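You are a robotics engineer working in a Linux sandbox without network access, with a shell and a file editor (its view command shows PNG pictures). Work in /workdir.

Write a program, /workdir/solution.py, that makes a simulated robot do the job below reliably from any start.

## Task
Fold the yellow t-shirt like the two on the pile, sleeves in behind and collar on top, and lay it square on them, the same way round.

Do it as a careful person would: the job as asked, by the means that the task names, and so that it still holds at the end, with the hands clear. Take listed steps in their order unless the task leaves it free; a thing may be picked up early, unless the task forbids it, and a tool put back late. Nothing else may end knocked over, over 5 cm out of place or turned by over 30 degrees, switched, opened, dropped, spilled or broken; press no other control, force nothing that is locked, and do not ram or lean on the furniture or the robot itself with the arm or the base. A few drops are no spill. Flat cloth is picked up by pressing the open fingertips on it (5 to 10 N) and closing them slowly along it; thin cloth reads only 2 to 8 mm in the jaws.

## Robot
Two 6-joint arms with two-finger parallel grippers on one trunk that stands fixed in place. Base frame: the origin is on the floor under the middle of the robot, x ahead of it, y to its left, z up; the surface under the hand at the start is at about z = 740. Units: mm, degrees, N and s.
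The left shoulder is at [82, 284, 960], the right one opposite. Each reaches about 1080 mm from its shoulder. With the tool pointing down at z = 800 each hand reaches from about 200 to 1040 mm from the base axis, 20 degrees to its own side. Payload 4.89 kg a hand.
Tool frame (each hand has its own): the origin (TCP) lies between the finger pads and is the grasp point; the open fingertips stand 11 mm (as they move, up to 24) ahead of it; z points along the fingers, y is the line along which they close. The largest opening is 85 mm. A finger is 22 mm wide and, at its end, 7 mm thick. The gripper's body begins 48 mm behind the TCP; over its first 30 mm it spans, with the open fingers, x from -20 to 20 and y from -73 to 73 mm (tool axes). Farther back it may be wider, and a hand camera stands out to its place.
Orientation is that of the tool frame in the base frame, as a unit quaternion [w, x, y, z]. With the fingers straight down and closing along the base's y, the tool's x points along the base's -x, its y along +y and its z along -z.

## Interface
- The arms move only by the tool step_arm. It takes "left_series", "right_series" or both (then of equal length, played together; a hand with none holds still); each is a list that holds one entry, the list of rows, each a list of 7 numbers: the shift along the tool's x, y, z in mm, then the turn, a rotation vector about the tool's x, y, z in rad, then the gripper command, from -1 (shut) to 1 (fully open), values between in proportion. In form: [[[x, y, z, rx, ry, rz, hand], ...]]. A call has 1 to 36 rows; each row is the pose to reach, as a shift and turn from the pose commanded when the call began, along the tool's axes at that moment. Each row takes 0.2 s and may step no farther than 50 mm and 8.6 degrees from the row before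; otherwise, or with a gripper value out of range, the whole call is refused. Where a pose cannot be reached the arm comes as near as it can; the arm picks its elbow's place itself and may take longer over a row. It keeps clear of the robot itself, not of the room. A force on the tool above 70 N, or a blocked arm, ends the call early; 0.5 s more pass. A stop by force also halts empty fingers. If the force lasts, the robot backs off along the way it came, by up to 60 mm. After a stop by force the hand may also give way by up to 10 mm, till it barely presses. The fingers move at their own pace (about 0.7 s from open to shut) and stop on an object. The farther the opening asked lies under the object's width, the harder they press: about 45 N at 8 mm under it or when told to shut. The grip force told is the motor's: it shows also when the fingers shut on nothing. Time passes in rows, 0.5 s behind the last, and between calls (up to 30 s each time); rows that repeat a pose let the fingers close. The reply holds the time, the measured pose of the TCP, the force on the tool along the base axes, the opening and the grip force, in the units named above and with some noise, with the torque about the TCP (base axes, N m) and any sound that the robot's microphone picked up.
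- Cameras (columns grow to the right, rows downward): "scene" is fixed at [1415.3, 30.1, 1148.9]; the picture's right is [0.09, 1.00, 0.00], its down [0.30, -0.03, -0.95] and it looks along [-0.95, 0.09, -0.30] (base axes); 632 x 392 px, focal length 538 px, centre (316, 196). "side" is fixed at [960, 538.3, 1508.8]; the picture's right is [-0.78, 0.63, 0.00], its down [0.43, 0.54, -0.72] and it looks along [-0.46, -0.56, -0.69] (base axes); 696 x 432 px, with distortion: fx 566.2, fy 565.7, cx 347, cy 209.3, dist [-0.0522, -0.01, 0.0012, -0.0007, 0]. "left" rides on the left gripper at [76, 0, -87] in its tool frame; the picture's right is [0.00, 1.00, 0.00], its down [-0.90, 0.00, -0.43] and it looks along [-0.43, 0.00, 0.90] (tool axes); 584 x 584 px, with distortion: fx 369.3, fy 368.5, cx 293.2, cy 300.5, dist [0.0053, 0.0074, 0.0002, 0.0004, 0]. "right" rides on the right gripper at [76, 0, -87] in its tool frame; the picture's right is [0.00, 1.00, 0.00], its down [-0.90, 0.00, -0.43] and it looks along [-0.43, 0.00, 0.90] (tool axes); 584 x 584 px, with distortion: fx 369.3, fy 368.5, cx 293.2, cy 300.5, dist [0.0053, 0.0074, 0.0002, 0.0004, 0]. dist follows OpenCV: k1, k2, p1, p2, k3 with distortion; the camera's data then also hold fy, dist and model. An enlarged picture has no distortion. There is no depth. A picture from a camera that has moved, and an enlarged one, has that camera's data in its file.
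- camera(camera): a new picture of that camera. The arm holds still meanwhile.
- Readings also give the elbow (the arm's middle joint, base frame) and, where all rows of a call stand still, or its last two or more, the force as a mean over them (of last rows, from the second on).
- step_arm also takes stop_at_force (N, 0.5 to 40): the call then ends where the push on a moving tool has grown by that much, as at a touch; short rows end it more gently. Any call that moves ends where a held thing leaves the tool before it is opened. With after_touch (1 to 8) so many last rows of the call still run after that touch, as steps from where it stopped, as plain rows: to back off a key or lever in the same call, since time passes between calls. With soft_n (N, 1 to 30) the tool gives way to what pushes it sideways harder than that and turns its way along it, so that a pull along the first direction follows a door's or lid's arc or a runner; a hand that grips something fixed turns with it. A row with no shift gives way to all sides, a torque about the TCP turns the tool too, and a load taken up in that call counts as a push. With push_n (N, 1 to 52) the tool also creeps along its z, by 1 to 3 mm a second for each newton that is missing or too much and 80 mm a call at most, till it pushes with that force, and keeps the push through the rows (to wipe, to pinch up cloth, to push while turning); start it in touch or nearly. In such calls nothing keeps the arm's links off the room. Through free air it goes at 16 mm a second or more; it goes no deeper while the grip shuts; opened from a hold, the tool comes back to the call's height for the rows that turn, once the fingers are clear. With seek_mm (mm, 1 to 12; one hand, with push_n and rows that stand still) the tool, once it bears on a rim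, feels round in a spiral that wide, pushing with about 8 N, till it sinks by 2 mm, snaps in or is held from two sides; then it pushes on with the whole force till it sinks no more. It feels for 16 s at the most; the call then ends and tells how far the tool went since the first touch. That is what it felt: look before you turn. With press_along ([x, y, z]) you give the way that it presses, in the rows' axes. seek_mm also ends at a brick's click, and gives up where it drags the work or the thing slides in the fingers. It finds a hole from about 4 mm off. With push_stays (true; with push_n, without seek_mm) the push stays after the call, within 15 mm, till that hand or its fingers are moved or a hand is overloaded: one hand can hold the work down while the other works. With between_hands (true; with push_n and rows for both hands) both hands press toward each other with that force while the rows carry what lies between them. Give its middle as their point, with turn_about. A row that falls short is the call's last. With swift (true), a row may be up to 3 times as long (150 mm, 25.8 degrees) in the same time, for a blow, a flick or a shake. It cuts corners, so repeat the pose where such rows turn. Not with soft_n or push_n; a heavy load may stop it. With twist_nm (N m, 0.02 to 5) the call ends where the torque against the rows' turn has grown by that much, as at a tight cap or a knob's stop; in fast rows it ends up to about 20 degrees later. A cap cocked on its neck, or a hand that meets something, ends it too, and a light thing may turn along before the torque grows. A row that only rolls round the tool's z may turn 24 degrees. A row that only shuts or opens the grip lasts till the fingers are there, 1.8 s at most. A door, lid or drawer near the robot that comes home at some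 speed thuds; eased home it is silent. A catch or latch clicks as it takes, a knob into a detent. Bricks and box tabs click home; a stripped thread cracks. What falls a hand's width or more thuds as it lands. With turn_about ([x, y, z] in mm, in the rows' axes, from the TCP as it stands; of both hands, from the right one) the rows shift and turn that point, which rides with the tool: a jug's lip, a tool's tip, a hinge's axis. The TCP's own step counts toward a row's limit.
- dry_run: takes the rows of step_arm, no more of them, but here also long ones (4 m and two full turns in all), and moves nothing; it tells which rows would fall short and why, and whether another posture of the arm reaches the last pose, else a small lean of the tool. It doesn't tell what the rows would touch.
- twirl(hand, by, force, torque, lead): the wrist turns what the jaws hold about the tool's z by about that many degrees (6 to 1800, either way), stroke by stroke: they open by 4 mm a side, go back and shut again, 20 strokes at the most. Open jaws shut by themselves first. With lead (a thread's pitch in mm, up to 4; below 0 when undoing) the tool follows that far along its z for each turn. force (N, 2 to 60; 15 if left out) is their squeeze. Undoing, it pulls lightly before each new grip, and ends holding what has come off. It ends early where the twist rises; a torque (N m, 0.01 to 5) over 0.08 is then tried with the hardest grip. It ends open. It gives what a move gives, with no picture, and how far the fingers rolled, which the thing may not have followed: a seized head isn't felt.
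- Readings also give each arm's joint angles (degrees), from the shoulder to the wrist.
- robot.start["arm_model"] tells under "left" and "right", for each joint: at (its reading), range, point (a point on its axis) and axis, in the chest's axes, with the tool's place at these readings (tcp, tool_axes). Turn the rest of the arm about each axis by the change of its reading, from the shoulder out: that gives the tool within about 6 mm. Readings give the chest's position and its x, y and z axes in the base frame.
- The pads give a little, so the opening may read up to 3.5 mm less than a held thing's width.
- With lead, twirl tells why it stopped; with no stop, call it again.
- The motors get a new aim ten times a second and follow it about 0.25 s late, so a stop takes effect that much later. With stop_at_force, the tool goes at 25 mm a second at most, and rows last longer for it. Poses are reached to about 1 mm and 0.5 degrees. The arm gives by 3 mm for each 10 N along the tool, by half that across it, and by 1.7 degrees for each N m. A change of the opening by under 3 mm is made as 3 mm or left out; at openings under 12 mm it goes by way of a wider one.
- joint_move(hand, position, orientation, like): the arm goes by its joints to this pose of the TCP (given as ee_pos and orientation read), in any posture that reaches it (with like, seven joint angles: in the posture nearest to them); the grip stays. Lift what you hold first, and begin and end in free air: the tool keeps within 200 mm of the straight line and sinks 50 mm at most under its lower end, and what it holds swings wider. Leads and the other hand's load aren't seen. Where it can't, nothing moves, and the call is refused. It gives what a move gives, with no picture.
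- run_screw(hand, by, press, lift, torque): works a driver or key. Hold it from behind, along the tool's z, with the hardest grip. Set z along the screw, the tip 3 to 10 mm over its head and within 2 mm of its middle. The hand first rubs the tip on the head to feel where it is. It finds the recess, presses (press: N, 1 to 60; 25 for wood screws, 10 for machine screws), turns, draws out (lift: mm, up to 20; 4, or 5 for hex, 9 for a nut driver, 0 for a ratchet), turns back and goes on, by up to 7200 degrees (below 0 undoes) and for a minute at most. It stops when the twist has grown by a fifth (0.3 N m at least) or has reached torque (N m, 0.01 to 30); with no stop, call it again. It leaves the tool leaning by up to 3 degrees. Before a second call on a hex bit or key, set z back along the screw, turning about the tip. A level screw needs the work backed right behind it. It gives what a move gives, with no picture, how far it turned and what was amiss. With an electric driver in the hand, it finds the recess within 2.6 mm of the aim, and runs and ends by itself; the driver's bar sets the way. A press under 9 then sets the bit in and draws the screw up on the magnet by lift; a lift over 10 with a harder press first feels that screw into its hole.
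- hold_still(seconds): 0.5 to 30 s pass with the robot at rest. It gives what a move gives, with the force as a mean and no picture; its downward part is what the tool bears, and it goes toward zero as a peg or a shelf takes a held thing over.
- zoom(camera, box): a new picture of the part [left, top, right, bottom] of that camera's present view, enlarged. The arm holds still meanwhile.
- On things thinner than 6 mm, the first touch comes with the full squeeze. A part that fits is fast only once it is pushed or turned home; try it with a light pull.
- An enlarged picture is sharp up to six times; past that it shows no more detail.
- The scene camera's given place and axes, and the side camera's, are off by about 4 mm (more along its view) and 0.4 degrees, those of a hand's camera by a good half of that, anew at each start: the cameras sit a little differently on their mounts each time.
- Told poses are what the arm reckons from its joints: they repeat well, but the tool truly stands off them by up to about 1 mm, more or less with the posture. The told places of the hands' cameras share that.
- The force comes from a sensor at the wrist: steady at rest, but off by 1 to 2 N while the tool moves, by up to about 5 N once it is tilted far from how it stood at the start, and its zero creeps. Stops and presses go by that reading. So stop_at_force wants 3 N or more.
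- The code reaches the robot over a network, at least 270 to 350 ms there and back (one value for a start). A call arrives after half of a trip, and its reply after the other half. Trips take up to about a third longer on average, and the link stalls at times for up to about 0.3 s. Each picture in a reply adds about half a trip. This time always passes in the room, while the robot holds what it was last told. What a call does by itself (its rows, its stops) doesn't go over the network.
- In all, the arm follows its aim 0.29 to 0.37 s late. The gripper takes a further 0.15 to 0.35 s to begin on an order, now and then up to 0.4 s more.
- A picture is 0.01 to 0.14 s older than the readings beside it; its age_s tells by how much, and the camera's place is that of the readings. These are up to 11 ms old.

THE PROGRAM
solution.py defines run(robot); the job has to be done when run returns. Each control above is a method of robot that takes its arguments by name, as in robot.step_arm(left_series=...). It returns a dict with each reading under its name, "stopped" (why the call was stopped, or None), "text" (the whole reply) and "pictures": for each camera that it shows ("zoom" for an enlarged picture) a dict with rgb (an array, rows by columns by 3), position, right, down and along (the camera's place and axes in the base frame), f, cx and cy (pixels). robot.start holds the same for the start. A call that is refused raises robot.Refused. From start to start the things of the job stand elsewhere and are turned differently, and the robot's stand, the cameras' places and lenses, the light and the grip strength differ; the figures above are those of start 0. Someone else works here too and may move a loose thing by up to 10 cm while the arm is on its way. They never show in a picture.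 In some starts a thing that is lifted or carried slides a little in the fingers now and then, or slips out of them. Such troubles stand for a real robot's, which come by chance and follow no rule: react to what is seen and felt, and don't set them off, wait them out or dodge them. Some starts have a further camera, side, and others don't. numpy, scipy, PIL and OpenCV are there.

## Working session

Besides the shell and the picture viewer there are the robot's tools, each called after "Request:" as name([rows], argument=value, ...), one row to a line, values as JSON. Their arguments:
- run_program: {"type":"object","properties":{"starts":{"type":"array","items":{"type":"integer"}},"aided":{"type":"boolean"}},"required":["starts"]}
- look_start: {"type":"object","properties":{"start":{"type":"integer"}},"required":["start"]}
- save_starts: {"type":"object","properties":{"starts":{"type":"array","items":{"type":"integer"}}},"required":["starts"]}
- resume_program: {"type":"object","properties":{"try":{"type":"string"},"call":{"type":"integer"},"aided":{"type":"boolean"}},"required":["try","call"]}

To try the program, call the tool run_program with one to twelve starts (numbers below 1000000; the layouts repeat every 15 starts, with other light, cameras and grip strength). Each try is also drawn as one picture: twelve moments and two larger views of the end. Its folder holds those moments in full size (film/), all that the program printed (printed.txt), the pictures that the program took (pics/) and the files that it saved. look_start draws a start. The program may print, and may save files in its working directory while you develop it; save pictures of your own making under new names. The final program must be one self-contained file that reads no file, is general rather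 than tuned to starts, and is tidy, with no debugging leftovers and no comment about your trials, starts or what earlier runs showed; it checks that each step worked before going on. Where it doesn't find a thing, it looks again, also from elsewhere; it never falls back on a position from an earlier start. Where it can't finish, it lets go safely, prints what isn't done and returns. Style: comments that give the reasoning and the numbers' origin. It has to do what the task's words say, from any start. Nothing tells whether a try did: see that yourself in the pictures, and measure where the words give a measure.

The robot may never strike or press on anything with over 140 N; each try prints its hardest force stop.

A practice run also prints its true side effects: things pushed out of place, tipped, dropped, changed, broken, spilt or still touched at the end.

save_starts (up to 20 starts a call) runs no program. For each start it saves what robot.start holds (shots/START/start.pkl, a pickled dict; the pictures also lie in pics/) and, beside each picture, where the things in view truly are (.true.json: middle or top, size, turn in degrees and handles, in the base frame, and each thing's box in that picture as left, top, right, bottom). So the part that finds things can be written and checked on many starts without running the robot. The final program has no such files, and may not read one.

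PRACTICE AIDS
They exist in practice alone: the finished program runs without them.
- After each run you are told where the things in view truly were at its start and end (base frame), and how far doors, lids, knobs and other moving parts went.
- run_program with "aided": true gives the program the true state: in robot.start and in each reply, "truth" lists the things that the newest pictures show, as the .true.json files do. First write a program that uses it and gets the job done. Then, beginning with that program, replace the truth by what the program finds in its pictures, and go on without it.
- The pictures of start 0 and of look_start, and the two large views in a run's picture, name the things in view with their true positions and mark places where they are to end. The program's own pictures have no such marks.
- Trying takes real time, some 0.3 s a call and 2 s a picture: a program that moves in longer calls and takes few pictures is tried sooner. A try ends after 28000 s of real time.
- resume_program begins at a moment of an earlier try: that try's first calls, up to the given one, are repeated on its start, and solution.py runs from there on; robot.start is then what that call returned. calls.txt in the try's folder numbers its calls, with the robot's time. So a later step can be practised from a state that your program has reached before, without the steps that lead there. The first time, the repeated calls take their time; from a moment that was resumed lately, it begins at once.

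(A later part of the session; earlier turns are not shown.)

```bash
cd /workdir && sed -n 1,380p src/d_job.py
```

```text
# ---------------------------------------------------------------- the job

PRESS = 1.3          # mm that the fingertips are sent under the table top: 5 to 10 N on the cloth
TUNE = dict(round=11, bite=66, press=3, scoop=0, push=10, share=0.75, slant=0, hbite=30, hpress=3, hscoop=5, inset=14)
SPREAD = 70.0        # mm from the folded shirt's middle line to either hand, about 25 inside its sides
RIM = 9.0            # mm by which a folded shirt's rounded rim makes it look small from above


class Hold:
    """A way of holding the shirt up: the mm between the hands, that they part by at a time and
    that hang under them; and, as (u, v) from the hands, half of the cloth that a lay leaves and
    where fingers come down next."""

    def __init__(self, span, step, hang, cloth, fingers):
        self.span, self.step, self.hang, self.cloth, self.fingers = span, step, hang, cloth, fingers


# The shirt is 315 mm wide, 420 over its sleeves and 425 long.
BY_ENDS = Hold(420, 22, 330, ((0, -15), (110, -15), (215, -15), (180, 60), (165, 160), (0, 130), (60, 265), (165, 265)),
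               ((150, 290),))
BY_HEM = Hold(285, 11, 410, ((0, -15), (80, -15), (160, -15), (160, 40), (160, 90), (160, 140), (160, 190), (170, 225),
                         (195, 250), (210, 310), (175, 355), (120, 380), (0, 130), (0, 270), (55, 405)),
              ((0, -32), (176, 15), (215, 295), (80, 420)))


def over(value):
    return np.maximum(value, 0)


class Job:
    def __init__(self, robot):
        self.hands = Hands(robot)
        self.lanes = {hand: self.hands.at[hand][1] for hand in HANDS}
        self.room = Grid(vec(650, -100), vec(600, 1100), 5.0)
        self.coarse = Grid(vec(600, -100), vec(460, 900), 20.0)
        self.level = TABLE
        self.last_grips = []
        self.trail = []                  # the frames where the pile has stood, while it is not at its own place

    # ------------------------------------------------------------ finding things

    def survey(self):
        """Map the table and the arms' reach, and feel how high table and pile are."""
        self.search()
        self.low = {hand: self.lean_needed(hand, TABLE + 10) for hand in HANDS}
        self.high = {hand: self.lean_needed(hand, TABLE + BY_HEM.hang + 15) for hand in HANDS}
        self.main = min(HANDS, key=lambda hand: norm(self.pile_at - self.hands.arm[hand].base[:2]))
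        self.feel_heights()

    def search(self):
        """Look over the whole table for the shirt and the pile."""
        hands, pictures = self.hands, []
        # Looking down and ahead is enough as a rule; then to either side.
        for yaw, lean in ((0, -20), (0, 15), (40, 10), (-40, 10)):
            hands.move({hand: [pose((470, self.lanes[hand]), TABLE + 510, yaw, WIDE, lean * way(yaw))] for hand in HANDS})
            hands.settle()
            pictures += [hands.picture(hand) for hand in HANDS]
            if len(pictures) > 2 and self.map_table(pictures):
                return
        raise GiveUp("the yellow shirt and the pile were not both found")

    def map_table(self, pictures):
        views = [self.room.view(picture, TABLE) for picture in pictures]
        bare = [seen & ~morph(is_yellow(rgb), cv2.MORPH_DILATE, 1) for rgb, seen in views]
        green = sum(np.minimum(greenness(rgb), 25) * shown for (rgb, _), shown in zip(views, bare)) / np.maximum(sum(bare), 1)
        table = np.pad(largest(morph(morph(green > 11, cv2.MORPH_CLOSE, 2), cv2.MORPH_OPEN, 4)), 60)
        # Along x and y, bridge up to 500 mm that things on it hide, and cut off what is under 200 long.
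        table = ndimage.binary_closing(table, np.ones((101, 1))) | ndimage.binary_closing(table, np.ones((1, 101)))
        table = ndimage.binary_opening(ndimage.binary_opening(table, np.ones((41, 1))), np.ones((1, 41)))[60:-60, 60:-60]
        views = [self.room.view(picture, TABLE + 10) for picture in pictures]
        yellow, red = (largest(table & morph(np.any([test(rgb) & seen for rgb, seen in views], 0), cv2.MORPH_OPEN, 2))
                       for test in (is_yellow, is_red))
        if min(yellow.sum(), red.sum()) * self.room.cell ** 2 < 120 ** 2:
            return False
        self.shirt_at, self.pile_at = self.room.xy[yellow].mean(0), self.room.xy[red].mean(0)
        self.table = self.room.depth(table)
        return True

    def lean_needed(self, hand, z):
        """A map of the lean that the hand needs to be at height z; 500 where none will do."""
        xy, base = self.coarse.xy.reshape(-1, 2), self.hands.arm[hand].base
        needed = np.full(len(xy), 500.0)
        for lean in sorted(range(-42, 67, 6), key=abs):
            rest = np.flatnonzero(needed == 500)
            out, poses = xy[rest] - base[:2], np.zeros((len(rest), 7))
            poses[:, XY], poses[:, Z], poses[:, YAW] = xy[rest], z, bearing(out.T) - 90 * np.sign(base[1])
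            poses[:, LEAN] = lean * out / norm(out)[:, None]
            needed[rest[self.hands.can(hand, poses)]] = abs(lean)
        return needed.reshape(self.coarse.shape)

    def feel_heights(self):
        hands, top = self.hands, TABLE + 40                # two folded shirts
        for _ in range(4):
            self.pile = self.find_pile(self.pile_at, top)
            if self.pile is None:
                self.search()
                continue
            felt = hands.feel(self.main, self.pile.frame.origin, top)
            self.pile = felt and felt > TABLE + 20 and self.find_pile(self.pile.frame.origin, felt)
            if self.pile:
                break
        else:
            raise GiveUp("the top of the pile was not found")
        hands.ground = lambda xy: np.where(self.pile.distance(xy) < 20, self.pile.top, self.level)
        # A bare spot, near where the work will be.
        xy = self.room.xy
        bare = xy[(self.table > 80) & (self.pile.distance(xy) > 90) & (norm(xy - self.shirt_at) > 280)]
        level = hands.feel(self.main, bare[np.argmin(norm(bare - vec(480, self.pile.frame.origin[1])))], TABLE)
        if level is None:
            raise GiveUp("the table was not felt")
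        self.level = level

    def find_pile(self, near, top):
        for height in (380, 520, 620):
            pile = Pile(Grid(near, 300, 1.0), self.hands.look(lift(near, top), height, hands=self.by_reach(near)), top)
            if pile.found:
                near = pile.frame.origin
                if pile.whole:
                    return pile
        return None

    def see_pile(self):
        """Where the pile is now. If it looks smaller than it is, the shirt lies over it, and it
        is taken to be where it was last seen or pushed."""
        known = self.pile
        pile = self.find_pile(known.frame.origin, known.top)
        if pile and max(abs(pile.width - known.width), abs(pile.length - known.length)) < 12:
            known.frame = Frame(pile.frame.origin, pile.frame.axis * np.sign(pile.frame.axis @ known.frame.axis))

    def by_reach(self, xy):
        return sorted(HANDS, key=lambda hand: self.coarse.read(self.low[hand], xy, 500) - 15 * (hand == self.main))

    def see_shirt(self, height=620, z=5):
        """The whole shirt from above, with its outline z mm over the table."""
        for _ in range(4):
            picture = self.hands.look(lift(self.shirt_at, self.level), height, hands=self.by_reach(self.shirt_at))
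            cloth = Cloth(Grid(self.shirt_at, 400, 2.0), [picture], self.level + z)
            if cloth.found:
                off, self.shirt_at = norm(cloth.centre - self.shirt_at), cloth.centre
                if cloth.whole and off < 130:
                    return cloth
            else:
                self.search()
            height = 680
        raise GiveUp("the yellow shirt is not in sight")

    def can_pinch(self, grip):
        """Whether both fingers would come down on the table."""
        fingers = grip.fingers()
        return self.room.read(self.table, fingers).min() > 0 and self.pile.distance(fingers).min() > 8

    # ------------------------------------------------------------ opening it out

    def open_out(self):
        """Lift and lay the shirt until it lies flat on its front; gives its outline and hem."""
        for _ in range(10):
            try:
                cloth = self.see_shirt()
                # A t-shirt is about 1.7 times as wide open as folded.
                hem = find_hem(cloth, 1.35 * self.pile.width, 1.95 * self.pile.width)
                if hem and self.is_flat(cloth, hem) and not self.is_face_up(cloth, hem) and self.can_finish(hem.frame):
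                    return cloth, hem
                if self.pile.distance(cloth.centre) < 0:
                    self.drag([Grip(self.pile.frame.origin, self.pile.frame.across, 50)], self.pile.top)
                elif not (hem and self.lay_by_hem(cloth, hem)):
                    self.lay_by_ends(cloth)
            except Mishap:
                self.put_down()
        raise GiveUp("the shirt could not be laid out flat")

    def is_flat(self, cloth, hem):
        """Full length, straight sides up to the armpits, and a sleeve out on either side."""
        length, half = cloth.reach(hem.frame.origin, hem.frame.axis), hem.width / 2
        heights = length * np.linspace(0.1, 0.5, 5)
        # The pile's corner or the table's edge may hide a little of a seam.
        seams = np.array([hem.frame.at(side * half, heights) for side in (1, -1)])
        free = (self.pile.distance(seams) > 10) & (self.room.read(self.table, seams) > 0)
        bulge = abs(cloth.sides(hem.frame, heights) - half)
        sleeves = cloth.sides(hem.frame, length * np.linspace(0.62, 0.85, 6))
        shoulders = cloth.sides(hem.frame, [length * 0.87])
        return (1.22 < length / hem.width < 1.42 and (bulge < np.where(free, 14, 30)).all()
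                and sleeves.max(1).min() > half + 15 and shoulders.min() > 0.75 * half)

    def is_face_up(self, cloth, hem):
        """The print is on the chest; on a shirt that is too short, that may be turned over."""
        length = cloth.reach(hem.frame.origin, hem.frame.axis)
        return length > 1.1 * hem.width and cloth.shows_print(hem.frame.at(0, 0.88 * hem.width))

    def lay_by_hem(self, cloth, hem):
        along = hem.line[1]
        left, right = (edge_grip(hem.corner[side] + side * 17 * along, left_of(along), 26, 14) for side in (1, -1))
        # Laid on away from its collar it keeps the same side down; laid towards it, it turns over.
        heading = bearing(hem.frame.axis) + (0 if self.is_face_up(cloth, hem) else 180)
        return self.lay_out((left, right.reversed()), BY_HEM, heading)

    def lay_by_ends(self, cloth):
        # Views from both sides cut away what a tall heap hides of the table between its limbs.
        target, pictures = lift(cloth.centre, self.level), [cloth.picture]
        for side in (1, -1):
            aside = vec(-60, 170 * side)
            pictures.append(self.hands.look(target, 430, aside, self.by_reach(cloth.centre + aside)))
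        cloth = Cloth(Grid(cloth.centre, 400, 2.0), pictures, self.level + 6)
        if not cloth.found:
            return
        ends = cloth.ends(self.can_pinch)
        pairs = [pair for pair in itertools.combinations(ends, 2) if norm(pair[0].xy - pair[1].xy) > 150]

        def merit(pair):
            again = all(any(norm(grip.xy - xy) < 60 for xy in self.last_grips) for grip in pair)
            return sum(grip.merit for grip in pair) + min(norm(pair[0].xy - pair[1].xy), 320) / 500 - again

        for pair in sorted(pairs, key=merit, reverse=True)[:3]:
            if self.lay_out(pair, BY_ENDS):
                return
        self.drag(sorted(ends, key=lambda grip: -grip.merit), self.level)

    def places_to_lay(self, hold, natural=None):
        """Where the hands could end a lay, best first: (cost, their middle, the way they go)."""
        ends, found = self.room.xy[::2, ::2][self.table[::2, ::2] > 0], []
        ends = ends[self.coarse.read(self.low[self.main], ends, 500) < 400]
        for heading in [*range(130, 231, 10), *range(-55, 56, 5)]:
            frame = Frame((0, 0), -way(heading))

            def room(u, v):
                xy = ends + frame.at(u, v)
                return self.room.read(self.table, xy, -99), self.pile.distance(xy)

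            def lean(maps, hand, u, v):
                return self.coarse.read(maps[hand], ends + frame.at(u, v), 500)

            # Costs count as degrees of lean. Hands side by side have the most room.
            cost = 0.15 * abs(wrap(2 * heading)) / 2 + 0.01 * norm(ends - self.pile.frame.origin)
            # The last lay must go roughly the way that the pile's collar points, and the one before
            # it the opposite way. Two hands can only turn the shirt round in steps.
            astray = abs(wrap(heading - bearing(self.pile.frame.axis)))
            if natural is None:
                cost += 40 * (astray < 90)
            else:
                cost += 0.5 * over(abs(wrap(heading - natural)) - 55) + 1.5 * over(astray - 70)
            for hand, side in zip(HANDS, np.sign(frame.across[1]) * vec(1, -1)):
                # Cloth may hang over the table's edge a little, but fingers need the table under them.
                for u, v in hold.cloth:
                    inside, clear = room(side * u, v)
                    cost += 0.15 * over(10 - inside) + over(-25 - inside) + 0.1 * over(30 - clear) + over(8 - clear)
                for u, v in hold.fingers:
                    inside, clear = room(side * u, v)
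                    cost += 0.3 * over(35 - inside) + 1.5 * over(12 - inside) + 0.2 * over(45 - clear) + 2 * over(18 - clear)
                    cost += 0.6 * lean(self.low, hand if natural is None else self.main, side * u, v)
                # Where the shirt's far end first comes down.
                for u in (50, 150):
                    inside, clear = room(side * u, hold.hang + 35)
                    cost += 0.03 * over(-inside) + 0.1 * over(-clear)
                start = side * hold.span / 2, hold.hang + 35
                cost += 0.5 * lean(self.low, hand, start[0], 0) + 0.2 * lean(self.high, hand, *start)
                cost += over(200 - self.off_other_arm(hand, ends + frame.at(*start)))
                if natural is not None:
                    # Both hands will have to come down at the hem, and then at the shoulders.
                    cost += 0.5 * over(lean(self.low, hand, side * SPREAD, -10) - 15)
                    cost += 0.25 * over(340 - self.off_other_arm(hand, ends + frame.at(side * SPREAD, hold.hang)))
            for _ in range(8):
                k = cost.argmin()
                found.append((cost[k], ends[k], heading))
                cost[norm(ends - ends[k]) < 25] = np.inf
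        return sorted(found, key=lambda place: place[0])

    def off_other_arm(self, hand, xy):
        """Mm from the other arm's base. Its shoulder and upper arm fill the room around and beyond it."""
        off = xy - self.hands.arm[other(hand)].base[:2]
        return np.hypot(off[:, 0], over(off[:, 1] * (1 if hand == "left" else -1)))

    def lay_way(self, end, heading, span, length, flips):
        """Both hands' waypoints, from where the shirt hangs just clear of the table to its release.
        They go down at 35 degrees until its end trails, then at 45, at which it lies down without
        being dragged or left slack. Unflipped, the hands' cameras are on the outside."""
        ahead, ways = way(heading), {}
        across = left_of(ahead) * np.sign(ahead[0])
        for hand, side, flip in zip(HANDS, (1, -1), flips):
            xy = end + side * across * span / 2
            yaw = self.hands.yaw_for(hand, xy - ahead * length / 2, bearing(-side * across) + flip)
            ways[hand] = [pose(xy - back * ahead, self.level + height, yaw, opening, -lean * ahead)
                          for back, height, lean, opening in (
                              (length + 35, length + 15, 36, 0), (length - 55, length - 50, 30, 0),
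                              (40, 50, 28, 0), (0, 15, 28, 0), (0, 15, 28, 28), (-26, 30, 22, 28), (-26, 130, 0, 28))]
        return ways

    def plan_lay(self, grips, hold, natural):
        """The best lay that both arms can do: their pinches, their way up, and lay_way's arguments.
        Each grip closes square to the way in which its cloth will be pulled, to its own right."""
        hands, apart = self.hands, np.clip(norm(grips[0].xy - grips[1].xy) - 15, 150, hold.span)
        pinches = {(hand, grip, flip): hands.pinch_way(hand, grip, self.level - PRESS, flip)
                   for hand in HANDS for grip in grips for flip in (0, 180)}
        places = [place for place in self.places_to_lay(hold, natural) if place[0] < 300]
        for reserve, (_, end, heading), flips in itertools.product((16, 0), places, itertools.product((0, 180), repeat=2)):
            spin = 0 if natural is None else wrap(heading - natural)
            to_left = way(heading - spin + 90 * np.sign(way(heading)[0]))
            pair = sorted(grips, key=lambda grip: -grip.xy @ to_left)
            pinch = {hand: pinches[hand, grip, flip] for hand, grip, flip in zip(HANDS, pair, flips)}
            if not all(pinch.values()):
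                continue
            narrow, wide = (self.lay_way(end, heading, width, hold.hang, flips) for width in (apart, hold.span + 15))
            # Up first, so that the cloth leaves the table before it is carried anywhere near the pile.
            up = {}
            for hand in HANDS:
                first, top = pinch[hand][-1], narrow[hand][0]
                up[hand] = [altered(first, z=first[Z] + 30),
                            altered(0.7 * first + 0.3 * top, z=self.level + 0.85 * hold.hang), top]
            last = natural is not None and way(heading) @ self.pile.frame.axis > 0
            with hands.keeping(reserve):
                if (hands.fit({hand: up[hand] + wide[hand] for hand in HANDS})
                        and hands.rows({hand: pinch[hand] + up[hand] + wide[hand] for hand in HANDS})
                        and (not last or self.can_finish(Frame(end + 18 * way(heading), -way(heading))))):
                    return pinch, up, end, heading, flips
        return None

    def lay_out(self, grips, hold, natural=None):
        """Lift the shirt by two grips, pull it taut between them and lay it down. False if the
        hands can't. `natural` is the heading that leaves the wanted side down with no turn."""
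        plan = all(map(self.can_pinch, grips)) and self.plan_lay(grips, hold, natural)
        if not plan:
            return False
        hands, (pinch, up, end, heading, flips), span = self.hands, plan, hold.span + 15

        def lay(width, shift=(0, 0)):
            return self.lay_way(Frame(end, way(heading)).at(*shift), heading, width, hold.hang, flips)

        self.last_grips = [grip.xy for grip in grips]
        hands.pinch(pinch)
        self.shirt_at = end - way(heading) * hold.cloth[-1][1] / 2
        hands.move(up)
        taut = self.pull_taut(lambda width: {hand: way_[:1] for hand, way_ in lay(width).items()}, hold)
        # If the hands are not as far apart as planned, the arms may need the lay to end elsewhere.
        shifts = sorted(itertools.product((0, (span - taut) / 2, (taut - span) / 2, 25, -25), (0, -25)), key=norm)
        lays = [lay(taut, shift) for shift in shifts] + [lay(min(taut, span))]
        hands.move(next((ways for ways in lays if hands.rows(ways, 42)), lays[-1]), stride=42)
        self.last_grips = [hands.at[hand][XY] for hand in HANDS]
        return True

    def pull_taut(self, parted, hold):
        """Part the hands until the cloth pulls with 1 N, and give their distance. A weak grip lets
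        go at 3 N, which is as little as a moving hand can feel: so they go by steps and feel at
        rest. Once it is straight, the cloth takes about 10 mm a newton."""
        hands, slack = self.hands, np.inf
        while True:
            hands.settle()
            between = hands.at["right"][XY] - hands.at["left"][XY]
            width, pull = norm(between), (hands.force("left") - hands.force("right"))[:2] @ unit(between) / 2
            slack = min(slack, pull)
            log('pull', width, round(pull - slack, 2), hands.force("left").tolist(), hands.force("right").tolist())
            if pull - slack > 0.8:
                return width - 10 * over(pull - slack - 1)
            if width > hold.span + 110 or not hands.rows(parted(width + hold.step)):
                return width
            hands.move(parted(width + hold.step))

    def drag(self, grips, level):
        """With one hand, draw the shirt out to where both can work on it."""
        for grip in grips:
            for hand, flip in itertools.product(self.by_reach(grip.xy), (0, 180)):
                pinch = self.hands.pinch_way(hand, grip, level - PRESS, flip)
                if pinch and self.hands.strain(hand, pinch) < np.inf:
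                    self.hands.pinch({hand: pinch})
                    self.draw_out(hand)
                    return
        raise GiveUp("no part of the shirt is within reach")

    def put_down(self):
        """Open the hands and lift them. What hangs from one is first drawn out along the table."""
        hands = self.hands
        for _ in range(3):
            try:
                high = [hand for hand in HANDS if hands.holds(hand) and hands.at[hand][Z] > self.level + 60]
                for hand in HANDS:
                    if hand not in high[-1:] and hands.at[hand][OPENING] == 0:
                        hands.let_go(hand)
                if high:
                    self.draw_out(high[-1])
                return
            except Mishap:
```

```bash
cd /workdir && sed -n 380,760p src/d_job.py
```

```text
            except Mishap:
                continue
        raise GiveUp("the shirt could not be laid down")

    def draw_out(self, hand):
        hands, now = self.hands, self.hands.at[hand]
        _, end, heading = self.places_to_lay(BY_ENDS)[0]
        self.shirt_at = middle = end - 130 * way(heading)
        side = left_of(way(heading)) * np.sign(way(heading)[0]) * np.sign(hands.arm[hand].base[1])
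        for (back, height), flip in itertools.product(((240, 480), (120, 420), (0, 380), (-100, 300)), (0, 180)):
            yaw = hands.yaw_for(hand, middle, bearing(side) + flip)
            way_ = [altered(now, z=max(now[Z], self.level + 250)), pose(middle - back * side, self.level + height, yaw, 0),
                    pose(middle + 170 * side, self.level + 45, yaw, 0), pose(middle + 200 * side, self.level + 15, yaw, 0)]
            if hands.strain(hand, way_) < np.inf:
                hands.move({hand: way_})
                break
        hands.let_go(hand)

    # ------------------------------------------------------------ folding

    def fold(self, edge, inward, goal, onwards, bite, onto):
        """Turn an edge over so that it comes to lie at `goal`, pointing `onwards`, and let it go
        `onto` mm over the table."""
        # Where the outer finger has no room beside the edge, it comes down on the cloth.
        for outside in (12, 5, -5, -15, -25):
            bite = max(bite, 24 - outside)
            grip = edge_grip(edge, inward, bite, outside)
            if self.can_pinch(grip):
                break
        hands, plans = self.hands, []
        travel, spin = (goal - bite * onwards) - (edge + bite * inward), wrap(bearing(onwards) - bearing(inward))
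        for hand, flip in itertools.product(HANDS, (0, 180)):
            pinch = self.can_pinch(grip) and hands.pinch_way(hand, grip, self.level - PRESS, flip)
            if not pinch:
                continue
            first = pinch[-1]
            arc = [altered(first, xy=first[XY] + share * travel, z=self.level + share * onto + rise * norm(travel),
                           yaw=first[YAW] + share * spin, lean=first[LEAN] - lean * onwards)
                   for share, rise, lean in ARC]
            arc += release(arc[-1], onwards, bite)
            plans.append((hands.strain(hand, pinch + arc) + 8 * (hand != self.main), hand, pinch, arc))
        strain, hand, pinch, arc = min(plans, key=lambda plan: plan[0], default=[np.inf] * 4)
        if strain == np.inf:
            raise Mishap("an edge is out of reach")
        try:
            hands.pinch({hand: pinch})
            hands.move({hand: arc}, stride=32)
        except Mishap:
            hands.let_go(hand)             # the next look tells what is left to do

    def fold_sides(self, cloth, hem):
        """Fold both sides onto the back, to the pile's width: each by its sleeve, then by its hem."""
        frame, half = hem.frame, (self.pile.width + RIM) / 2
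        length = cloth.reach(frame.origin, frame.axis)
        for side, part in itertools.product((1, -1), (self.sleeve, self.corner)):
            for tries in range(4):
                fold = part(cloth, frame, side, half, hem.width, length)
                if side * frame.own(fold[0])[0] < half + 25:
                    break
                if tries == 3:
                    raise Mishap("a side does not stay folded")
                self.fold(*fold[:3], -side * frame.across, fold[3] + 3 * tries, fold[4])
                # The other half's outline, which this fold leaves alone, tells if the shirt has shifted.
                u, v = frame.own(cloth.edge[::4])
                cloth = self.see_shirt(560, 8)
                frame, misfit = cloth.follow(frame, u[side * u < 30], v[side * u < 30])
                if misfit > 8:
                    raise Mishap("the shirt is out of shape")
        return cloth, frame.axis

    @staticmethod
    def sleeve(cloth, frame, side, half, width, length, extra=4):
        v = TUNE['share'] * length
        out = cloth.reach(frame.at(0, v), side * frame.across)
        goal = frame.at(side * (2 * (half - extra) - out + 9), v + TUNE['slant'])
        return frame.at(side * out, v), -side * frame.across, goal, 22, 21

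    @staticmethod
    def corner(cloth, frame, side, half, width, length, up=30, extra=10):
        u, v = frame.own(cloth.edge)
        k = np.argmax(side * u - 0.8 * v)
        low, edge, high = cloth.edge[(k - side * np.array([5, up // 2, up // 2 + 14])) % len(u)]
        goal = frame.at(side * (2 * (half - extra) - width / 2 + 9), up + 5)
        return edge, side * left_of(unit(low - high)), goal, 18, 17

    def side_by_side(self, grips, paths, press, scoop):
        """Both hands' pinches at two grips on one edge, and their waypoints along the first of the
        paths that they can follow; None if there is none. A path's poses are for the point midway
        between the hands, with the angle by which the pair has turned as their yaw."""
        hands, grips = self.hands, sorted(grips, key=lambda grip: -grip.xy[1])
        half = dict(zip(HANDS, np.outer((0.5, -0.5), grips[1].end - grips[0].end)))
        # The cameras go on the outside. The wrists lean apart as far as they need to, and the
        # fingers trail less than the path asks where the robot's own shoulders are in the way.
        pinches = {splay: {hand: self.can_pinch(grip) and hands.pinch_way(
            hand, grip, self.level - press, 180 * (left_of(half[hand]) @ grip.across < 0), splay * unit(half[hand]) - scoop * grip.across)
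            for hand, grip in zip(HANDS, grips)} for splay in (0, 7, 14, 21, 28)}
        pinches = {splay: pinch for splay, pinch in pinches.items() if all(pinch.values()) and hands.fit(pinch)}
        for path, trail, (splay, pinch) in itertools.product(paths, (1, 0.6, 0.2), pinches.items()):
            onward = {hand: [] for hand in HANDS}
            for hand, middle in itertools.product(HANDS, path):
                # A pinch gathers the cloth a little; 2 mm more a side keep it straight.
                inward = way(bearing(half[hand]) + middle[YAW])
                onward[hand].append(altered(middle, middle[XY] - (norm(half[hand]) + 2) * inward,
                                            yaw=middle[YAW] + pinch[hand][-1][YAW], lean=trail * middle[LEAN] + splay * inward))
            if hands.fit(onward) and hands.rows({hand: pinch[hand] + onward[hand] for hand in HANDS}, 32):
                self.used = trail, splay, [p is path for p in paths].index(True)
                return pinch, onward, path
        return None

    def plan_hem(self, frame, corners, length):
        """The hands' pinches and waypoints that fold the hem up, and the middle of what that leaves.
        The frame lies on the hem, and `corners` are the (u, v) of its edge at either hand."""
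        ahead, bite, folded = frame.axis, TUNE["hbite"], self.pile.length + RIM
        # Where a side's flap stands out beyond the hem, the bite is deeper by as much.
        grips = [edge_grip(frame.at(u, v), ahead, bite - min(v, 0), 13) for u, v in corners]
        start = (grips[0].end + grips[1].end) / 2
        # The round of the fold takes up 13 mm of either half.
        travel = (2 * (length - folded - TUNE["round"] - frame.own(start)[1])) * ahead
        paths = []
        # If the shoulders lie too near the robot or the table's edge, the hands first draw the shirt away.
        for drawn in range(0, 201, 40):
            if self.room.read(self.table, frame.at(vec(-80, 80), length + 10 - drawn)).min() < 0:
                continue
            path = [pose(start - drawn * ahead, self.level + 12, 0, 0)]
            path += [pose(path[0][XY] + share * travel, self.level + share * 36 + rise * norm(travel), 0, 0, -lean * ahead)
                     for share, rise, lean in ARC]
            paths.append(path + release(path[-1], ahead, bite))
        plan = self.side_by_side(grips, paths, TUNE["hpress"], TUNE["hscoop"])
        return plan and (*plan[:2], plan[2][0][XY] + frame.at(0, length - folded / 2) - start)

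    def can_finish(self, frame):
        """Whether a shirt that lies flat with its hem at this frame can be folded and stacked."""
        plan = frame.axis @ self.pile.frame.axis < 0 and self.plan_hem(frame, ((80, 0), (-80, 0)), BY_HEM.hang + 20)
        length = self.pile.length + RIM
        return bool(plan and self.plan_stack(Frame(plan[2], frame.axis), length, length / 2 - 18))

    def fold_hem(self, cloth, axis):
        """With both hands, fold the hem up to the shoulders."""
        for _ in range(3):
            middle, width, length = cloth.oblong(axis)
            if length < 1.2 * self.pile.length:
                return cloth, middle.axis
            if length < 1.7 * self.pile.length or abs(width - self.pile.width - RIM) > 30:
                break
            # The hem's middle is the body's own edge. The hands go to the very corners, where
            # body and flap are one: further in, a pinch may take only the flap.
            hem = Frame(middle.at(0, -np.median([cloth.run(middle.at(u, 0), -middle.axis) for u in (-20, 0, 20)])), middle.axis)
            corners = []
            for side, reaches in zip((1, -1), cloth.sides(hem, (20, 35, 50))):
                u = side * min(reaches.min() - TUNE["inset"], width / 2 - 10)
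                corners.append((u, 60 - cloth.run(hem.at(u, 60), -hem.axis)))
            log('hem corners', np.array(corners), hem.own(cloth.edge)[1].max())
            plan = self.plan_hem(hem, corners, hem.own(cloth.edge)[1].max())
            if plan is None:
                break
            try:
                self.hands.pinch(plan[0])
                self.hands.move(plan[1], stride=32)
                self.shirt_at = plan[2]
            except Mishap:
                self.put_down()
            cloth = self.see_shirt(520, 15)
        raise Mishap("the hem could not be folded up")

    # ------------------------------------------------------------ onto the pile

    @staticmethod
    def measure(cloth, axis):
        """A folded shirt's frame and length, and the v of its shoulders' edge at the hands."""
        frame, _, length = cloth.oblong(axis)
        return frame, length, np.mean([cloth.run(frame.at(side * SPREAD, 0), frame.axis) for side in (1, -1)])

    def plan_carry(self, frame, length, shoulders):
        """Lift the folded shirt by its shoulders, hem and all, and lay it down over its fold,
        which turns its front up."""
        back, ends = -frame.axis, [frame.at(side * SPREAD, 0) for side in (1, -1)]
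        bite, top, target = TUNE["bite"], self.pile.top, self.pile.frame
        grips = [edge_grip(end - shoulders * back, back, bite, min(16, WIDE - bite)) for end in ends]
        start, hang = frame.at(0, shoulders - bite), length / 2 + shoulders - bite + 12
        ahead, end = target.axis, target.at(0, shoulders - bite)
        spin = wrap(bearing(ahead) - bearing(back))
        path = [pose(start + 10 * back, self.level + 45, 0, 0),
                pose(start + 0.6 * hang * back, self.level + hang + 15, 0, 0),
                pose(start + 0.7 * hang * back, top + hang + 35, 0, 0)]
        path += [pose(end - behind * ahead, top + height, spin, 0, -lean * ahead)
                 for behind, height, lean in ((hang + 25, hang + 25, 0), (hang - 5, hang - 8, 7), (0.55 * hang, 0.68 * hang, 18),
                                              (30, 58, 32), (0, 24, 35))]
        return self.side_by_side(grips, [path + release(path[-1], ahead, bite, 34)], TUNE["press"], TUNE["scoop"])

    def plan_stack(self, frame, length, shoulders):
        """The best way for the pile to a place that this folded shirt can be carried to, if any."""
        pile, here = self.pile, self.pile.frame
        u, v = np.meshgrid(np.linspace(-0.5, 0.5, 5) * (pile.width + RIM), np.linspace(-0.5, 0.5, 5) * length)
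        try:
            for stops in self.places_for_pile(frame.at(u.ravel(), v.ravel())):
                pile.frame = Frame(stops[-1], here.axis)
                if self.plan_carry(frame, length, shoulders):
                    return stops
            return None
        finally:
            pile.frame = here

    def places_for_pile(self, things):
        """Where the pile could stand for both hands to reach it, best first, each with the corner
        of its way there. It goes by a push across and one along it, in either order, and has to
        stay on the table and clear of these points."""
        frame, half = self.pile.frame, vec(self.pile.width, self.pile.length) / 2
        steps = np.array(list(itertools.product(np.arange(-460.0, 461, 20), np.arange(-300.0, 301, 20))))
        goal, via = np.vstack([steps, steps]), np.vstack([steps * (1, 0), steps * (0, 1)])

        def lean(hand, own):
            return self.coarse.read(self.low[hand], frame.at(*own.T), 500)

        # Costs count as degrees of lean: up to 15 do no harm, and a push is worth 10.
        cost = TUNE["push"] * (goal != 0).sum(1) + 0.02 * abs(goal).sum(1)
        for (hand, side), end in itertools.product(zip(HANDS, np.sign(frame.across[1]) * vec(1, -1)), (1, -1)):
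            cost += over(lean(hand, goal + (side * SPREAD, end * (half[1] - 45))) - 15)
            cost += over(-self.room.read(self.table, frame.at(*(goal + (side, end) * half).T), -99))
        points = np.column_stack(frame.own(things))[:, None]
        for start, end in ((0 * via, via), (via, goal)):
            clear = (abs(points - (start + end) / 2) - abs(end - start) / 2 - half).max(2).min(0)
            # A hand must get behind it on the way there, and on the way back.
            behind = np.sign(end - start) * (half + 50)
            pusher = np.max([np.min([lean(hand, own) for hand in HANDS], 0) for own in (start - behind, end + behind)], 0)
            cost += (start != end).any(1) * (0.3 * over(45 - clear) + 3 * over(22 - clear) + pusher)
        return [(frame.at(*via[k]), frame.at(*goal[k])) for k in np.argsort(cost)[:16] if cost[k] < 60 + 2 * TUNE['push']]

    def push_pile(self, direction, distance, half):
        """Push the pile by its side, `half` from its middle, with both open fingertips low down, which
        keeps it from turning. They lead the hand, so that they touch only the lowest shirt."""
        hands, plans = self.hands, []
        touch = self.pile.frame.origin - (half + RIM / 2 + 11) * direction
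        for hand, flip, lean in itertools.product(HANDS, (0, 180), (24, 12)):
            low = [hands.pinch_pose(hand, touch + run * direction, self.level + 5, bearing(direction) + flip, WIDE, lean * direction)
                   for run in (-32, distance / 2, distance, distance - 32)]
            if all(step is not None for step in low):
                way_ = [altered(low[0], z=self.level + 150), *low, altered(low[-1], z=self.level + 150)]
                plans.append((hands.strain(hand, way_) - 2 * low[0][LEAN] @ direction, hand, way_))
        strain, hand, way_ = min(plans, key=lambda plan: plan[0], default=[np.inf] * 3)
        if strain == np.inf:
            raise GiveUp("no hand can push the pile")
        hands.move({hand: [altered(hands.at[hand], z=max(hands.at[hand][Z], self.level + 150)), way_[0],
                           altered(way_[1], z=self.level + 95)]})
        # The pile slides at a few newtons; more means that something is in the way.
        if not hands.move({hand: way_[1:2]}, stop_at_force=10):
            hands.move({hand: way_[2:4]}, stop_at_force=20)
        pushed = over(distance - (way_[3][XY] - hands.at[hand][XY]) @ direction)
        self.pile.frame = Frame(self.pile.frame.origin + pushed * direction, self.pile.frame.axis)
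        back = hands.at[hand][XY] - 32 * direction
        hands.move({hand: [altered(hands.at[hand], xy=back), altered(hands.at[hand], xy=back, z=self.level + 150)]})

    def slide_pile(self, goal, see):
        """Push the pile across and along until `see` finds it at the goal, a frame."""
        for _ in range(6):
            off = -vec(*goal.own(self.pile.frame.origin))
            k = abs(off).argmax()
            if abs(off[k]) < 18:
                return
            self.push_pile(np.sign(off[k]) * (goal.across, goal.axis)[k], abs(off[k]), (self.pile.width, self.pile.length)[k] / 2)
            see()
        raise GiveUp("the pile does not slide where it should")

    def return_pile(self, see):
        while self.trail:
            self.slide_pile(self.trail[-1], see)
            self.trail.pop()

    def see_stack(self):
        """With the shirt on top, it is the shirt that shows where the pile is."""
        self.shirt_at = self.pile.frame.origin
        cloth = self.see_shirt(520, self.pile.top - self.level + 15)
        self.pile.frame = cloth.oblong(self.pile.frame.axis)[0]

    def stack(self, cloth, axis):
        """Lay the folded shirt on the pile. That takes both hands, so a pile that only one of them
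        reaches is slid nearer for it."""
        self.see_pile()
        frame, shirt = self.pile.frame, self.measure(cloth, axis)
        with self.hands.keeping(10):
            stops = self.plan_stack(*shirt)
        stops = stops or self.plan_stack(*shirt)
        if stops is None:
            raise Mishap("the hands can't carry the shirt to the pile")
        for start, stop in itertools.pairwise((frame.origin, *stops)):
            if norm(stop - start) > 1:
                self.trail.append(Frame(start, frame.axis))
                self.slide_pile(Frame(stop, frame.axis), self.see_pile)
        for _ in range(3):
            plan = self.plan_carry(*self.measure(self.see_shirt(520, 15), axis))
            if plan is None:
                break
            try:
                self.hands.pinch(plan[0])
            except Mishap:
                self.put_down()
                continue
            self.shirt_at = self.pile.frame.origin
            self.hands.move(plan[1], stride=32)
            return
        raise Mishap("the folded shirt could not be picked up")

    def fault(self):
        """What is wrong with the shirt on the pile, by the task's measures; None if nothing."""
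        pile = self.pile
        cloth = self.see_shirt(520, pile.top - self.level + 15)
        u, v = pile.frame.own(cloth.edge)
        size = vec(pile.width, pile.length) + RIM
        low, high = vec(u.min(), v.min()), vec(u.max(), v.max())
        if abs(high - low - size).max() > 25:
            return "it is not the size of the others"
        red = morph(is_red(cloth.rgb) & ~cloth.mask, cv2.MORPH_OPEN, 2) & (cloth.depth > -120)
        if max(abs(high - size / 2).max(), abs(low + size / 2).max()) > 25 or (red & (cloth.depth < -40)).any():
            return "it does not lie square on the pile"
        if not cloth.shows_print(pile.frame.at(0, -0.15 * pile.length)):
            return "its front is not on top"
        return None

    # ------------------------------------------------------------ the whole job

    def work(self):
        self.survey()
        for _ in range(3):
            try:
                self.stack(*self.fold_hem(*self.fold_sides(*self.open_out())))
                fault = self.fault()
            except Mishap as mishap:
                fault = str(mishap)
                self.put_down()
            if fault is None:
                self.return_pile(self.see_stack)
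                return
            print("Beginning again:", fault)
        raise GiveUp(fault)

    def leave(self):
        """Lay down what the hands hold, and bring the pile back if it was moved."""
        self.put_down()
        if self.trail:
            self.see_pile()
            self.return_pile(self.see_pile)


# A fold's arc as (share of the way, rise over that way's length, trailing lean): up and down at
# about 50 degrees, so that the flap neither pulls nor pushes the rest. The fingers trail more and
# more, to leave the edge pointing onwards.
ARC = ((0.08, 0.2, 0), (0.28, 0.43, 6), (0.5, 0.58, 19), (0.72, 0.47, 29), (0.9, 0.22, 38), (1, 0, 42))


def release(last, onwards, bite, opening=22):
    """Waypoints that open the fingers and draw them off an edge, the way that it points."""
    free = altered(last, opening=opening)
    return [free, altered(free, xy=free[XY] + (bite + 10) * onwards, z=free[Z] + 8),
            altered(free, xy=free[XY] + (bite + 10) * onwards, z=free[Z] + 70, lean=0.5 * free[LEAN])]


def run(robot):
    job = Job(robot)
    try:
        job.work()
        print("The yellow t-shirt lies folded on the pile.")
    except (GiveUp, Mishap, robot.Refused) as reason:
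        print("Not done: the yellow t-shirt is not neatly on the pile;", reason)
        try:
            job.leave()
        except (GiveUp, Mishap, robot.Refused) as reason:
            print("Things could not all be put back;", reason)
```

```bash
cd /workdir && cat my/e14.py my/fake.py my/dev.py; cat my/trace.py | head -60
```

```text
VAR={0:dict(push=30,hpress=1.3,hscoop=5,bite=60,slant=12),2:dict(hpress=3,hscoop=9,bite=70,scoop=5),3:dict(hpress=3,hscoop=0,bite=70,slant=20),4:dict(hpress=4.5,hscoop=5,bite=70,press=4.5,slant=12),
5:dict(push=60,hpress=1.3,hscoop=9,bite=70,scoop=8,slant=20),6:dict(),7:dict(),8:dict(hpress=3,hscoop=5,hbite=38,bite=60,scoop=5,slant=12),9:dict(hpress=3,hscoop=9,hbite=38,bite=70,press=1.3,scoop=5),10:dict(hpress=1.3,hscoop=0,hbite=38,bite=70,slant=20,press=1.3),
11:dict(),12:dict(hpress=4.5,hscoop=9,bite=60,press=4.5,scoop=5,slant=12),13:dict(hpress=3,hscoop=5,inset=8,bite=70,slant=12,scoop=5),14:dict(hpress=3,hscoop=0,inset=8,hbite=38,bite=60,slant=20)}
_fa=Job.fault
def fa(s):
    r=_fa(s); side(s,'side',55); return None
Job.fault=fa
def snap(H,name,cams):
    H.read=H.robot.hold_still(seconds=0.5); log('snap',name,H.width('left'),H.width('right'))
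    for c in cams:
        p=H.robot.camera(camera=c)['pictures'][c]; cv2.imwrite(f'x{H.robot.calls:03d}_{name}_{c}.png',p['rgb'][:,:,::-1])
_mv=Hands.move
def mv(s,ways,stride=STRIDE,**k):
    if stride==32 and len(ways)==2 and TAG[0] in('half','st'):
        cuts={'half':{2:('hemup',HANDS)},'st':{1:('up',HANDS),3:('hang',('scene',)+HANDS),8:('down',HANDS),9:('open',HANDS)}}[TAG[0]]; i=0
        for j,(n,c) in cuts.items():
            _mv(s,{h:w[i:j] for h,w in ways.items()},stride); snap(s,n,c); i=j
        return _mv(s,{h:w[i:] for h,w in ways.items()},stride)
    return _mv(s,ways,stride,**k)
Hands.move=mv
def run(robot):
    sid=start_id(robot); TUNE.update(VAR.get(sid%15,{})); log('start',sid,TUNE)
    try: _run(Spy(robot,400))
    except TimeUp: log('time up')
    except Exception: log(traceback.format_exc())
"""kinematic stand-in for smoke tests; the shirt is a scripted polygon"""
import pickle,sys,os,numpy as np,cv2,json,glob
from scipy.spatial.transform import Rotation as Ro
EDGE={0:(80,255),1:(-370,265),2:(-70,215),3:(-170,300),4:(-220,260),5:(30,200),7:(330,210),8:(-170,290),9:(-230,295),10:(20,200),11:(30,205),12:(-120,245),13:(330,200),14:(40,205)}
HP={0:(801,66,839,-186,-93),1:(752,-403,778,-673,-74),2:(703,-82,740,-361,-90),3:(844,-177,880,-485,-69),4:(794,-222,828,-521,-88),5:(708,26,791,-253,-112),7:(733,359,750,60,-90),8:(842,-171,807,-482,-105),9:(836,-206,840,-520,-90),10:(743,20,766,-286,-95),11:(736,29,746,-256,-82),12:(759,-105,808,-429,-114),13:(696,330,749,60,-64),14:(774,52,777,-283,-72)}
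HEAP=[(135,40),(135,-20),(85,-55),(40,-115),(-35,-135),(-38,-85),(30,-72),(-40,-70),(-135,-70),(-140,-20),(-110,15),(-50,15),(-90,45),(-55,62),(-15,50),(-70,125),(-45,145),(30,105)]
LAY1=[(0,210),(35,215),(45,165),(290,155),(290,-155),(45,-165),(35,-215),(0,-210)]
FLAT=[(0,155),(240,158),(310,210),(370,170),(418,55),(398,0),(418,-55),(370,-170),(310,-210),(240,-158),(0,-155)]
TOP=[(418,55),(398,0),(418,-55)]; RF=[(370,-170),(310,-210),(240,-158),(0,-155)]; LF=[(0,92),(200,97),(395,88)]
STEPS=[[(0,60),(15,152),(150,100),(395,88)]+TOP+RF,LF+TOP+RF,LF+TOP+[(395,-88),(150,-100),(15,-152),(0,-60)],LF+TOP+[(395,-88),(200,-97),(0,-92)],[(190,95),(395,88)]+TOP+[(395,-88),(190,-95)]]
class Fake:
    class Refused(Exception): pass
    def __init__(s,n):
        s.start=pickle.load(open(f'/workdir/shots/{n}/start.pkl','rb')); s.L=n%15; s.t=0; s.stage=0
        s.p={h:np.array(s.start[h+'_ee_pos']) for h in('left','right')}; s.R={h:Ro.from_quat(np.roll(s.start[h+'_orientation'],-1)).as_matrix() for h in s.p}; s.w={h:85. for h in s.p}
        s.poly=np.array(HEAP)+HP[s.L][:2]; s.frame=None; s.pile=np.array(HP[s.L][2:4],float)
    def rd(s,st=None):
        r={'t':s.t,'stopped':st,'text':''}
        for h in s.p: r.update({h+'_ee_pos':s.p[h].tolist(),h+'_orientation':np.roll(Ro.from_matrix(s.R[h]).as_quat(),1).tolist(),h+'_grip_width':max(4,round(s.w[h],1)),h+'_contact_force':[0,0,0]})
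        d=(s.p['right']-s.p['left']); T=max(0,np.linalg.norm(d)-(430 if s.stage==0 else 285))*.1*(s.w['left']<1); r['left_contact_force']=(T*d/np.linalg.norm(d)).tolist(); r['right_contact_force']=(-T*d/np.linalg.norm(d)).tolist()
        return r
    def hold_still(s,seconds): s.t+=seconds+.4; return s.rd()
    def step_arm(s,left_series=None,right_series=None,stop_at_force=None,**k):
        S={h:np.array(x[0]) for h,x in(('left',left_series),('right',right_series)) if x}; p0=dict(s.p); R0=dict(s.R); s.t+=.85
        for a in S.values():
            assert 1<=len(a)<=36; b=np.vstack([np.zeros(7),a]); assert np.linalg.norm(np.diff(b[:,:3],axis=0),axis=1).max()<=50
            assert np.degrees((Ro.from_rotvec(b[:-1,3:6]).inv()*Ro.from_rotvec(b[1:,3:6])).magnitude()).max()<=8.6
        for i in range(len(a)):
            s.t+=.2; pl=dict(s.p); w0=s.w[list(S)[0]]; was=all(w<1 for w in s.w.values()); prev=(s.p['left']+s.p['right'])/2
            for h,a in S.items(): s.p[h]=p0[h]+R0[h]@a[i,:3]; s.R[h]=R0[h]@Ro.from_rotvec(a[i,3:6]).as_matrix(); s.w[h]=(a[i,6]+1)*42.5
            mid=(s.p['left']+s.p['right'])/2
            if was and mid[2]>1000: s.hi=mid
            if hasattr(s,'nolay'): pass
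            elif was and s.w['left']>1:
                s.stage+=1; d=(s.p['left']-s.p['right'])[:2]; d/=np.linalg.norm(d); v=np.array([-d[1],d[0]])
                if s.stage<3:
                    v*=np.sign(v@(s.hi-mid)[:2]); s.poly=np.array([mid[:2]+v*(x-15)+d*y for x,y in(LAY1 if s.stage==1 else FLAT)]); s.frame=(mid[:2]-15*v,v,np.array([-v[1],v[0]]))
                else:
                    v=s.frame[1] if s.stage==7 else -v*np.sign(-v[0]); d=np.array([-v[1],v[0]]); mid=sum(s.p[h]+24*s.R[h][:,2] for h in s.p)/2
                    s.poly=np.array([mid[:2]+v*(x-(345 if s.stage==7 else 345))+d*y for x,y in STEPS[4]])
                    if s.stage==8: s.z=795
            elif len(S)==1 and w0<1 and s.w[h]>1 and s.stage>=2:
                s.stage+=1; o,v,d=s.frame; s.poly=np.array([o+v*x+d*y for x,y in STEPS[s.stage-3]])
            if len(S)==1 and stop_at_force==20:
                mv=(s.p[h]-pl[h])[:2]; go=min(np.linalg.norm(mv),max(0,np.linalg.norm((s.p[h]-p0[h])[:2])-32)); mv*=go/(np.linalg.norm(mv)+1e-9); s.pile=s.pile+mv
                if s.stage>=8: s.poly=s.poly+mv
            if stop_at_force and stop_at_force<5:
                if len(S)==2 and np.linalg.norm(s.p['left']-s.p['right'])>(410 if s.stage==0 else 288): return s.rd('force')
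                if len(S)==1:
                    h=list(S)[0]; z=782 if np.linalg.norm(s.p[h][:2]-HP[s.L][2:4])<90 else 740
                    if s.p[h][2]-11<z: s.p[h][2]=z+11; return s.rd('force')
        return s.rd()
    def camera(s,camera):
        if camera=='scene': return {'pictures':{'scene':{'rgb':np.zeros((4,4,3),'u1')}}}
        R=s.R[camera]; P=dict(position=s.p[camera]+R@[76,0,-87],right=R[:,1],down=R@[-.902,0,-.432],along=R@[-.432,0,.902],f=369.,cx=292.,cy=292.)
        im=np.zeros((584,584,3),np.uint8)+110
        def poly(q,z,c,line=False):
            q=np.array(q,float); q=np.vstack([np.linspace(a,b,30) for a,b in zip(q,np.roll(q,-1,0))]); X=np.c_[q,np.full(len(q),z)]-P['position']; d=np.maximum(X@P['along'],20)
            u=(np.c_[292+369*X@P['right']/d,292+369*X@P['down']/d]*8).astype(np.int32)
            cv2.polylines(im,[u],False,c,2,8,3) if line else cv2.fillPoly(im,[u],c,8,3)
        ye,xe=EDGE[s.L]; poly([(xe,ye),(xe+270,ye),(xe+270,ye+130),(xe+820,ye+130),(xe+820,ye-1200),(xe,ye-1200)],740,(130,170,145))
        a=np.radians(HP[s.L][4]+90); v=np.array([np.cos(a),np.sin(a)]); u=np.array([-v[1],v[0]]); c=s.pile
        poly([c+i*114*v+j*94*u for i,j in((1,1),(1,-1),(-1,-1),(-1,1))],776,(230,100,90)); poly([c+95*v+45*u,c+65*v,c+95*v-45*u],776,(170,70,60),True)
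        poly(s.poly,getattr(s,'z',744),(250,230,100)); P['rgb']=im; s.t+=.5
        r={'pictures':{camera:P}}
        if s.stage>1:
            o,v,d=s.frame; r['truth']=[{'name':'yellow t-shirt','own_corners':[[*(o+v*x+d*y),745] for x,y in((0,155),(0,-155),(310,-210),(310,210))],'neck':[*(o+v*388),745]}]
        return r
if __name__=='__main__':
    os.makedirs('/tmp/fk',exist_ok=True); os.chdir('/tmp/fk'); src=open('/workdir/solution.py').read()
    import time
    for n in map(int,sys.argv[1].split(',')):
        os.system('rm -f /tmp/fk/*'); G={'__name__':'sol'}; exec(compile(src,'/workdir/solution.py','exec'),G); f=Fake(n); t0=time.time(); G['run'](f)
        print('== start',n,'sim',round(f.t),'cpu',round(time.time()-t0,1))
        if os.path.exists('log.txt'): print(''.join(l[:200]+('\n' if len(l)>200 else '') for l in open('log.txt') if len(sys.argv)>2 or not l.startswith(('t=','pic'))),end='')

# ======================= dev harness
import time, pickle, traceback
LOG=open('log.txt','a',buffering=1)
def log(*a): print(*[np.round(x,1).tolist() if isinstance(x,(np.ndarray,float)) else x for x in a],file=LOG)

class TimeUp(BaseException): pass
class Spy:
    def __init__(s,robot,limit):
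        s.r=robot; s.start=robot.start; s.Refused=robot.Refused; s.n=0; s.t=robot.start.get('t',0); s.limit=limit; s.y=None; s.pile=None; s.calls=0; s.t0=time.time(); s.note(robot.start)
    def note(s,r):
        for t in r.get('truth',[]) or []:
            if 'yellow' in t['name']: s.y=t
            if 'red' in t['name']: s.pile=t
    def step_arm(s,**k):
        if s.t>s.limit: raise TimeUp()
        t0=time.time(); r=s.r.step_arm(**k); s.t=r['t']; s.calls+=1
        m=f"t={r['t']:.1f} #{s.calls} real={time.time()-t0:.0f}"
        for h in HANDS:
            if h+'_series' in k: m+=f" | {h[0]}{len(k[h+'_series'][0])} {np.round(r[h+'_ee_pos']).astype(int).tolist()} F={r[h+'_contact_force']} w={r[h+'_grip_width']}"
        log(m,(r['stopped'] or '')[:90]); return r
    def hold_still(s,**k):
        s.calls+=1; r=s.r.hold_still(**k); s.t=r['t']; return r
    def camera(s,**k):
        s.calls+=1; r=s.r.camera(**k); s.note(r); return r
    def __getattr__(s,n): return getattr(s.r,n)
TAG=['s']
_pic=Hands.picture
def _picture(self,hand):
    p=_pic(self,hand); s=self.robot; s.n+=1
    name=f'p{s.n:02d}_{TAG[0]}'
    pickle.dump({'pic':{**p,'rgb':cv2.imencode('.png',p['rgb'])[1],'clear':cv2.imencode('.png',p['clear'])[1].ravel()},'truth':s.y,'pile':s.pile,'t':s.t},open(name+'.pkl','wb'))
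    if s.y: log('pic',name,f'#{s.calls}',{k:s.y.get(k) for k in('own_corners','neck','top_z','lies_open')})
    else: log('pic',name,f'#{s.calls}')
    return p
Hands.picture=_picture

# ======================= tracing
def wrap_tag(name,tag,show=None):
    f=getattr(Job,name)
    def g(s,*a,**k):
        if tag: TAG[0]=tag
        r=f(s,*a,**k)
        if show: log(name,*show(s,r,*a))
        return r
    setattr(Job,name,g)
_mi=Mishap.__init__
def mi(s,*a): log('MISHAP',*a); _mi(s,*a)
Mishap.__init__=mi
_gi=GiveUp.__init__
def gi(s,*a): log('GIVEUP',*a); _gi(s,*a)
GiveUp.__init__=gi
def ob(c,a):
    f,w,l=c.oblong(a); return f.origin,bearing(f.axis),w,l
def truth_fit(s):
    y,p=s.hands.robot.y,s.hands.robot.pile
    if not(y and p): return ''
    F=Frame(p['centre'][:2],way(p['yaw']+90)); F=Frame(F.origin,F.axis*np.sign(F.axis@s.pile.frame.axis))
    return 'TRUE corners %s neck %s top %s pile %s %s'%(np.round(F.own(np.array(y['corners'])[:,:2])).T.astype(int).tolist(),np.round(F.own(np.array(y['neck'][:2]))).tolist(),y['top_z']-782,p['centre'][:2],p['yaw'])
wrap_tag('survey','s',lambda s,r:(s.pile.frame.origin,bearing(s.pile.frame.axis),s.pile.width,s.pile.length,s.pile.top,s.level))
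wrap_tag('open_out','o',lambda s,r:(r[1].frame.origin,bearing(r[1].frame.axis),r[1].width))
wrap_tag('plan_lay',None,lambda s,r,*a:(r and (r[2].tolist(),r[3],r[4]),))
wrap_tag('is_flat',None,lambda s,r,c,h:(r,h.fault,h.width,c.area/1000,c.reach(h.frame.origin,h.frame.axis)))
wrap_tag('fold_sides','f',lambda s,r,*a:ob(*r))
wrap_tag('fold_hem','half',lambda s,r,*a:(*ob(*r),s.used))
wrap_tag('stack','st',lambda s,r,*a:(s.used,))
wrap_tag('see_pile',None,lambda s,r:(s.pile.frame.origin,bearing(s.pile.frame.axis)))
wrap_tag('see_stack','back',lambda s,r:(s.pile.frame.origin,bearing(s.pile.frame.axis),truth_fit(s)))
wrap_tag('push_pile',None,lambda s,r,d,x,h:(d,x))
wrap_tag('drag','o',lambda s,r,*a:())
_ss=Job.see_shirt
def ss(s,*a,**k): s.last=_ss(s,*a,**k); return s.last
Job.see_shirt=ss
def ext(s):
    u,v=s.pile.frame.own(s.last.edge); return np.array([u.min(),u.max(),v.min(),v.max()])
wrap_tag('fault','end',lambda s,r:(r,ext(s),*ob(s.last,s.pile.frame.axis)[1:],truth_fit(s)))
_run=run
def side(job,tag,z):
    TAG[0]=tag
    try: job.hands.look(lift(job.shirt_at,job.level+z),150,aside=vec(0,-280),hands=('right',))
    except Mishap: pass
```

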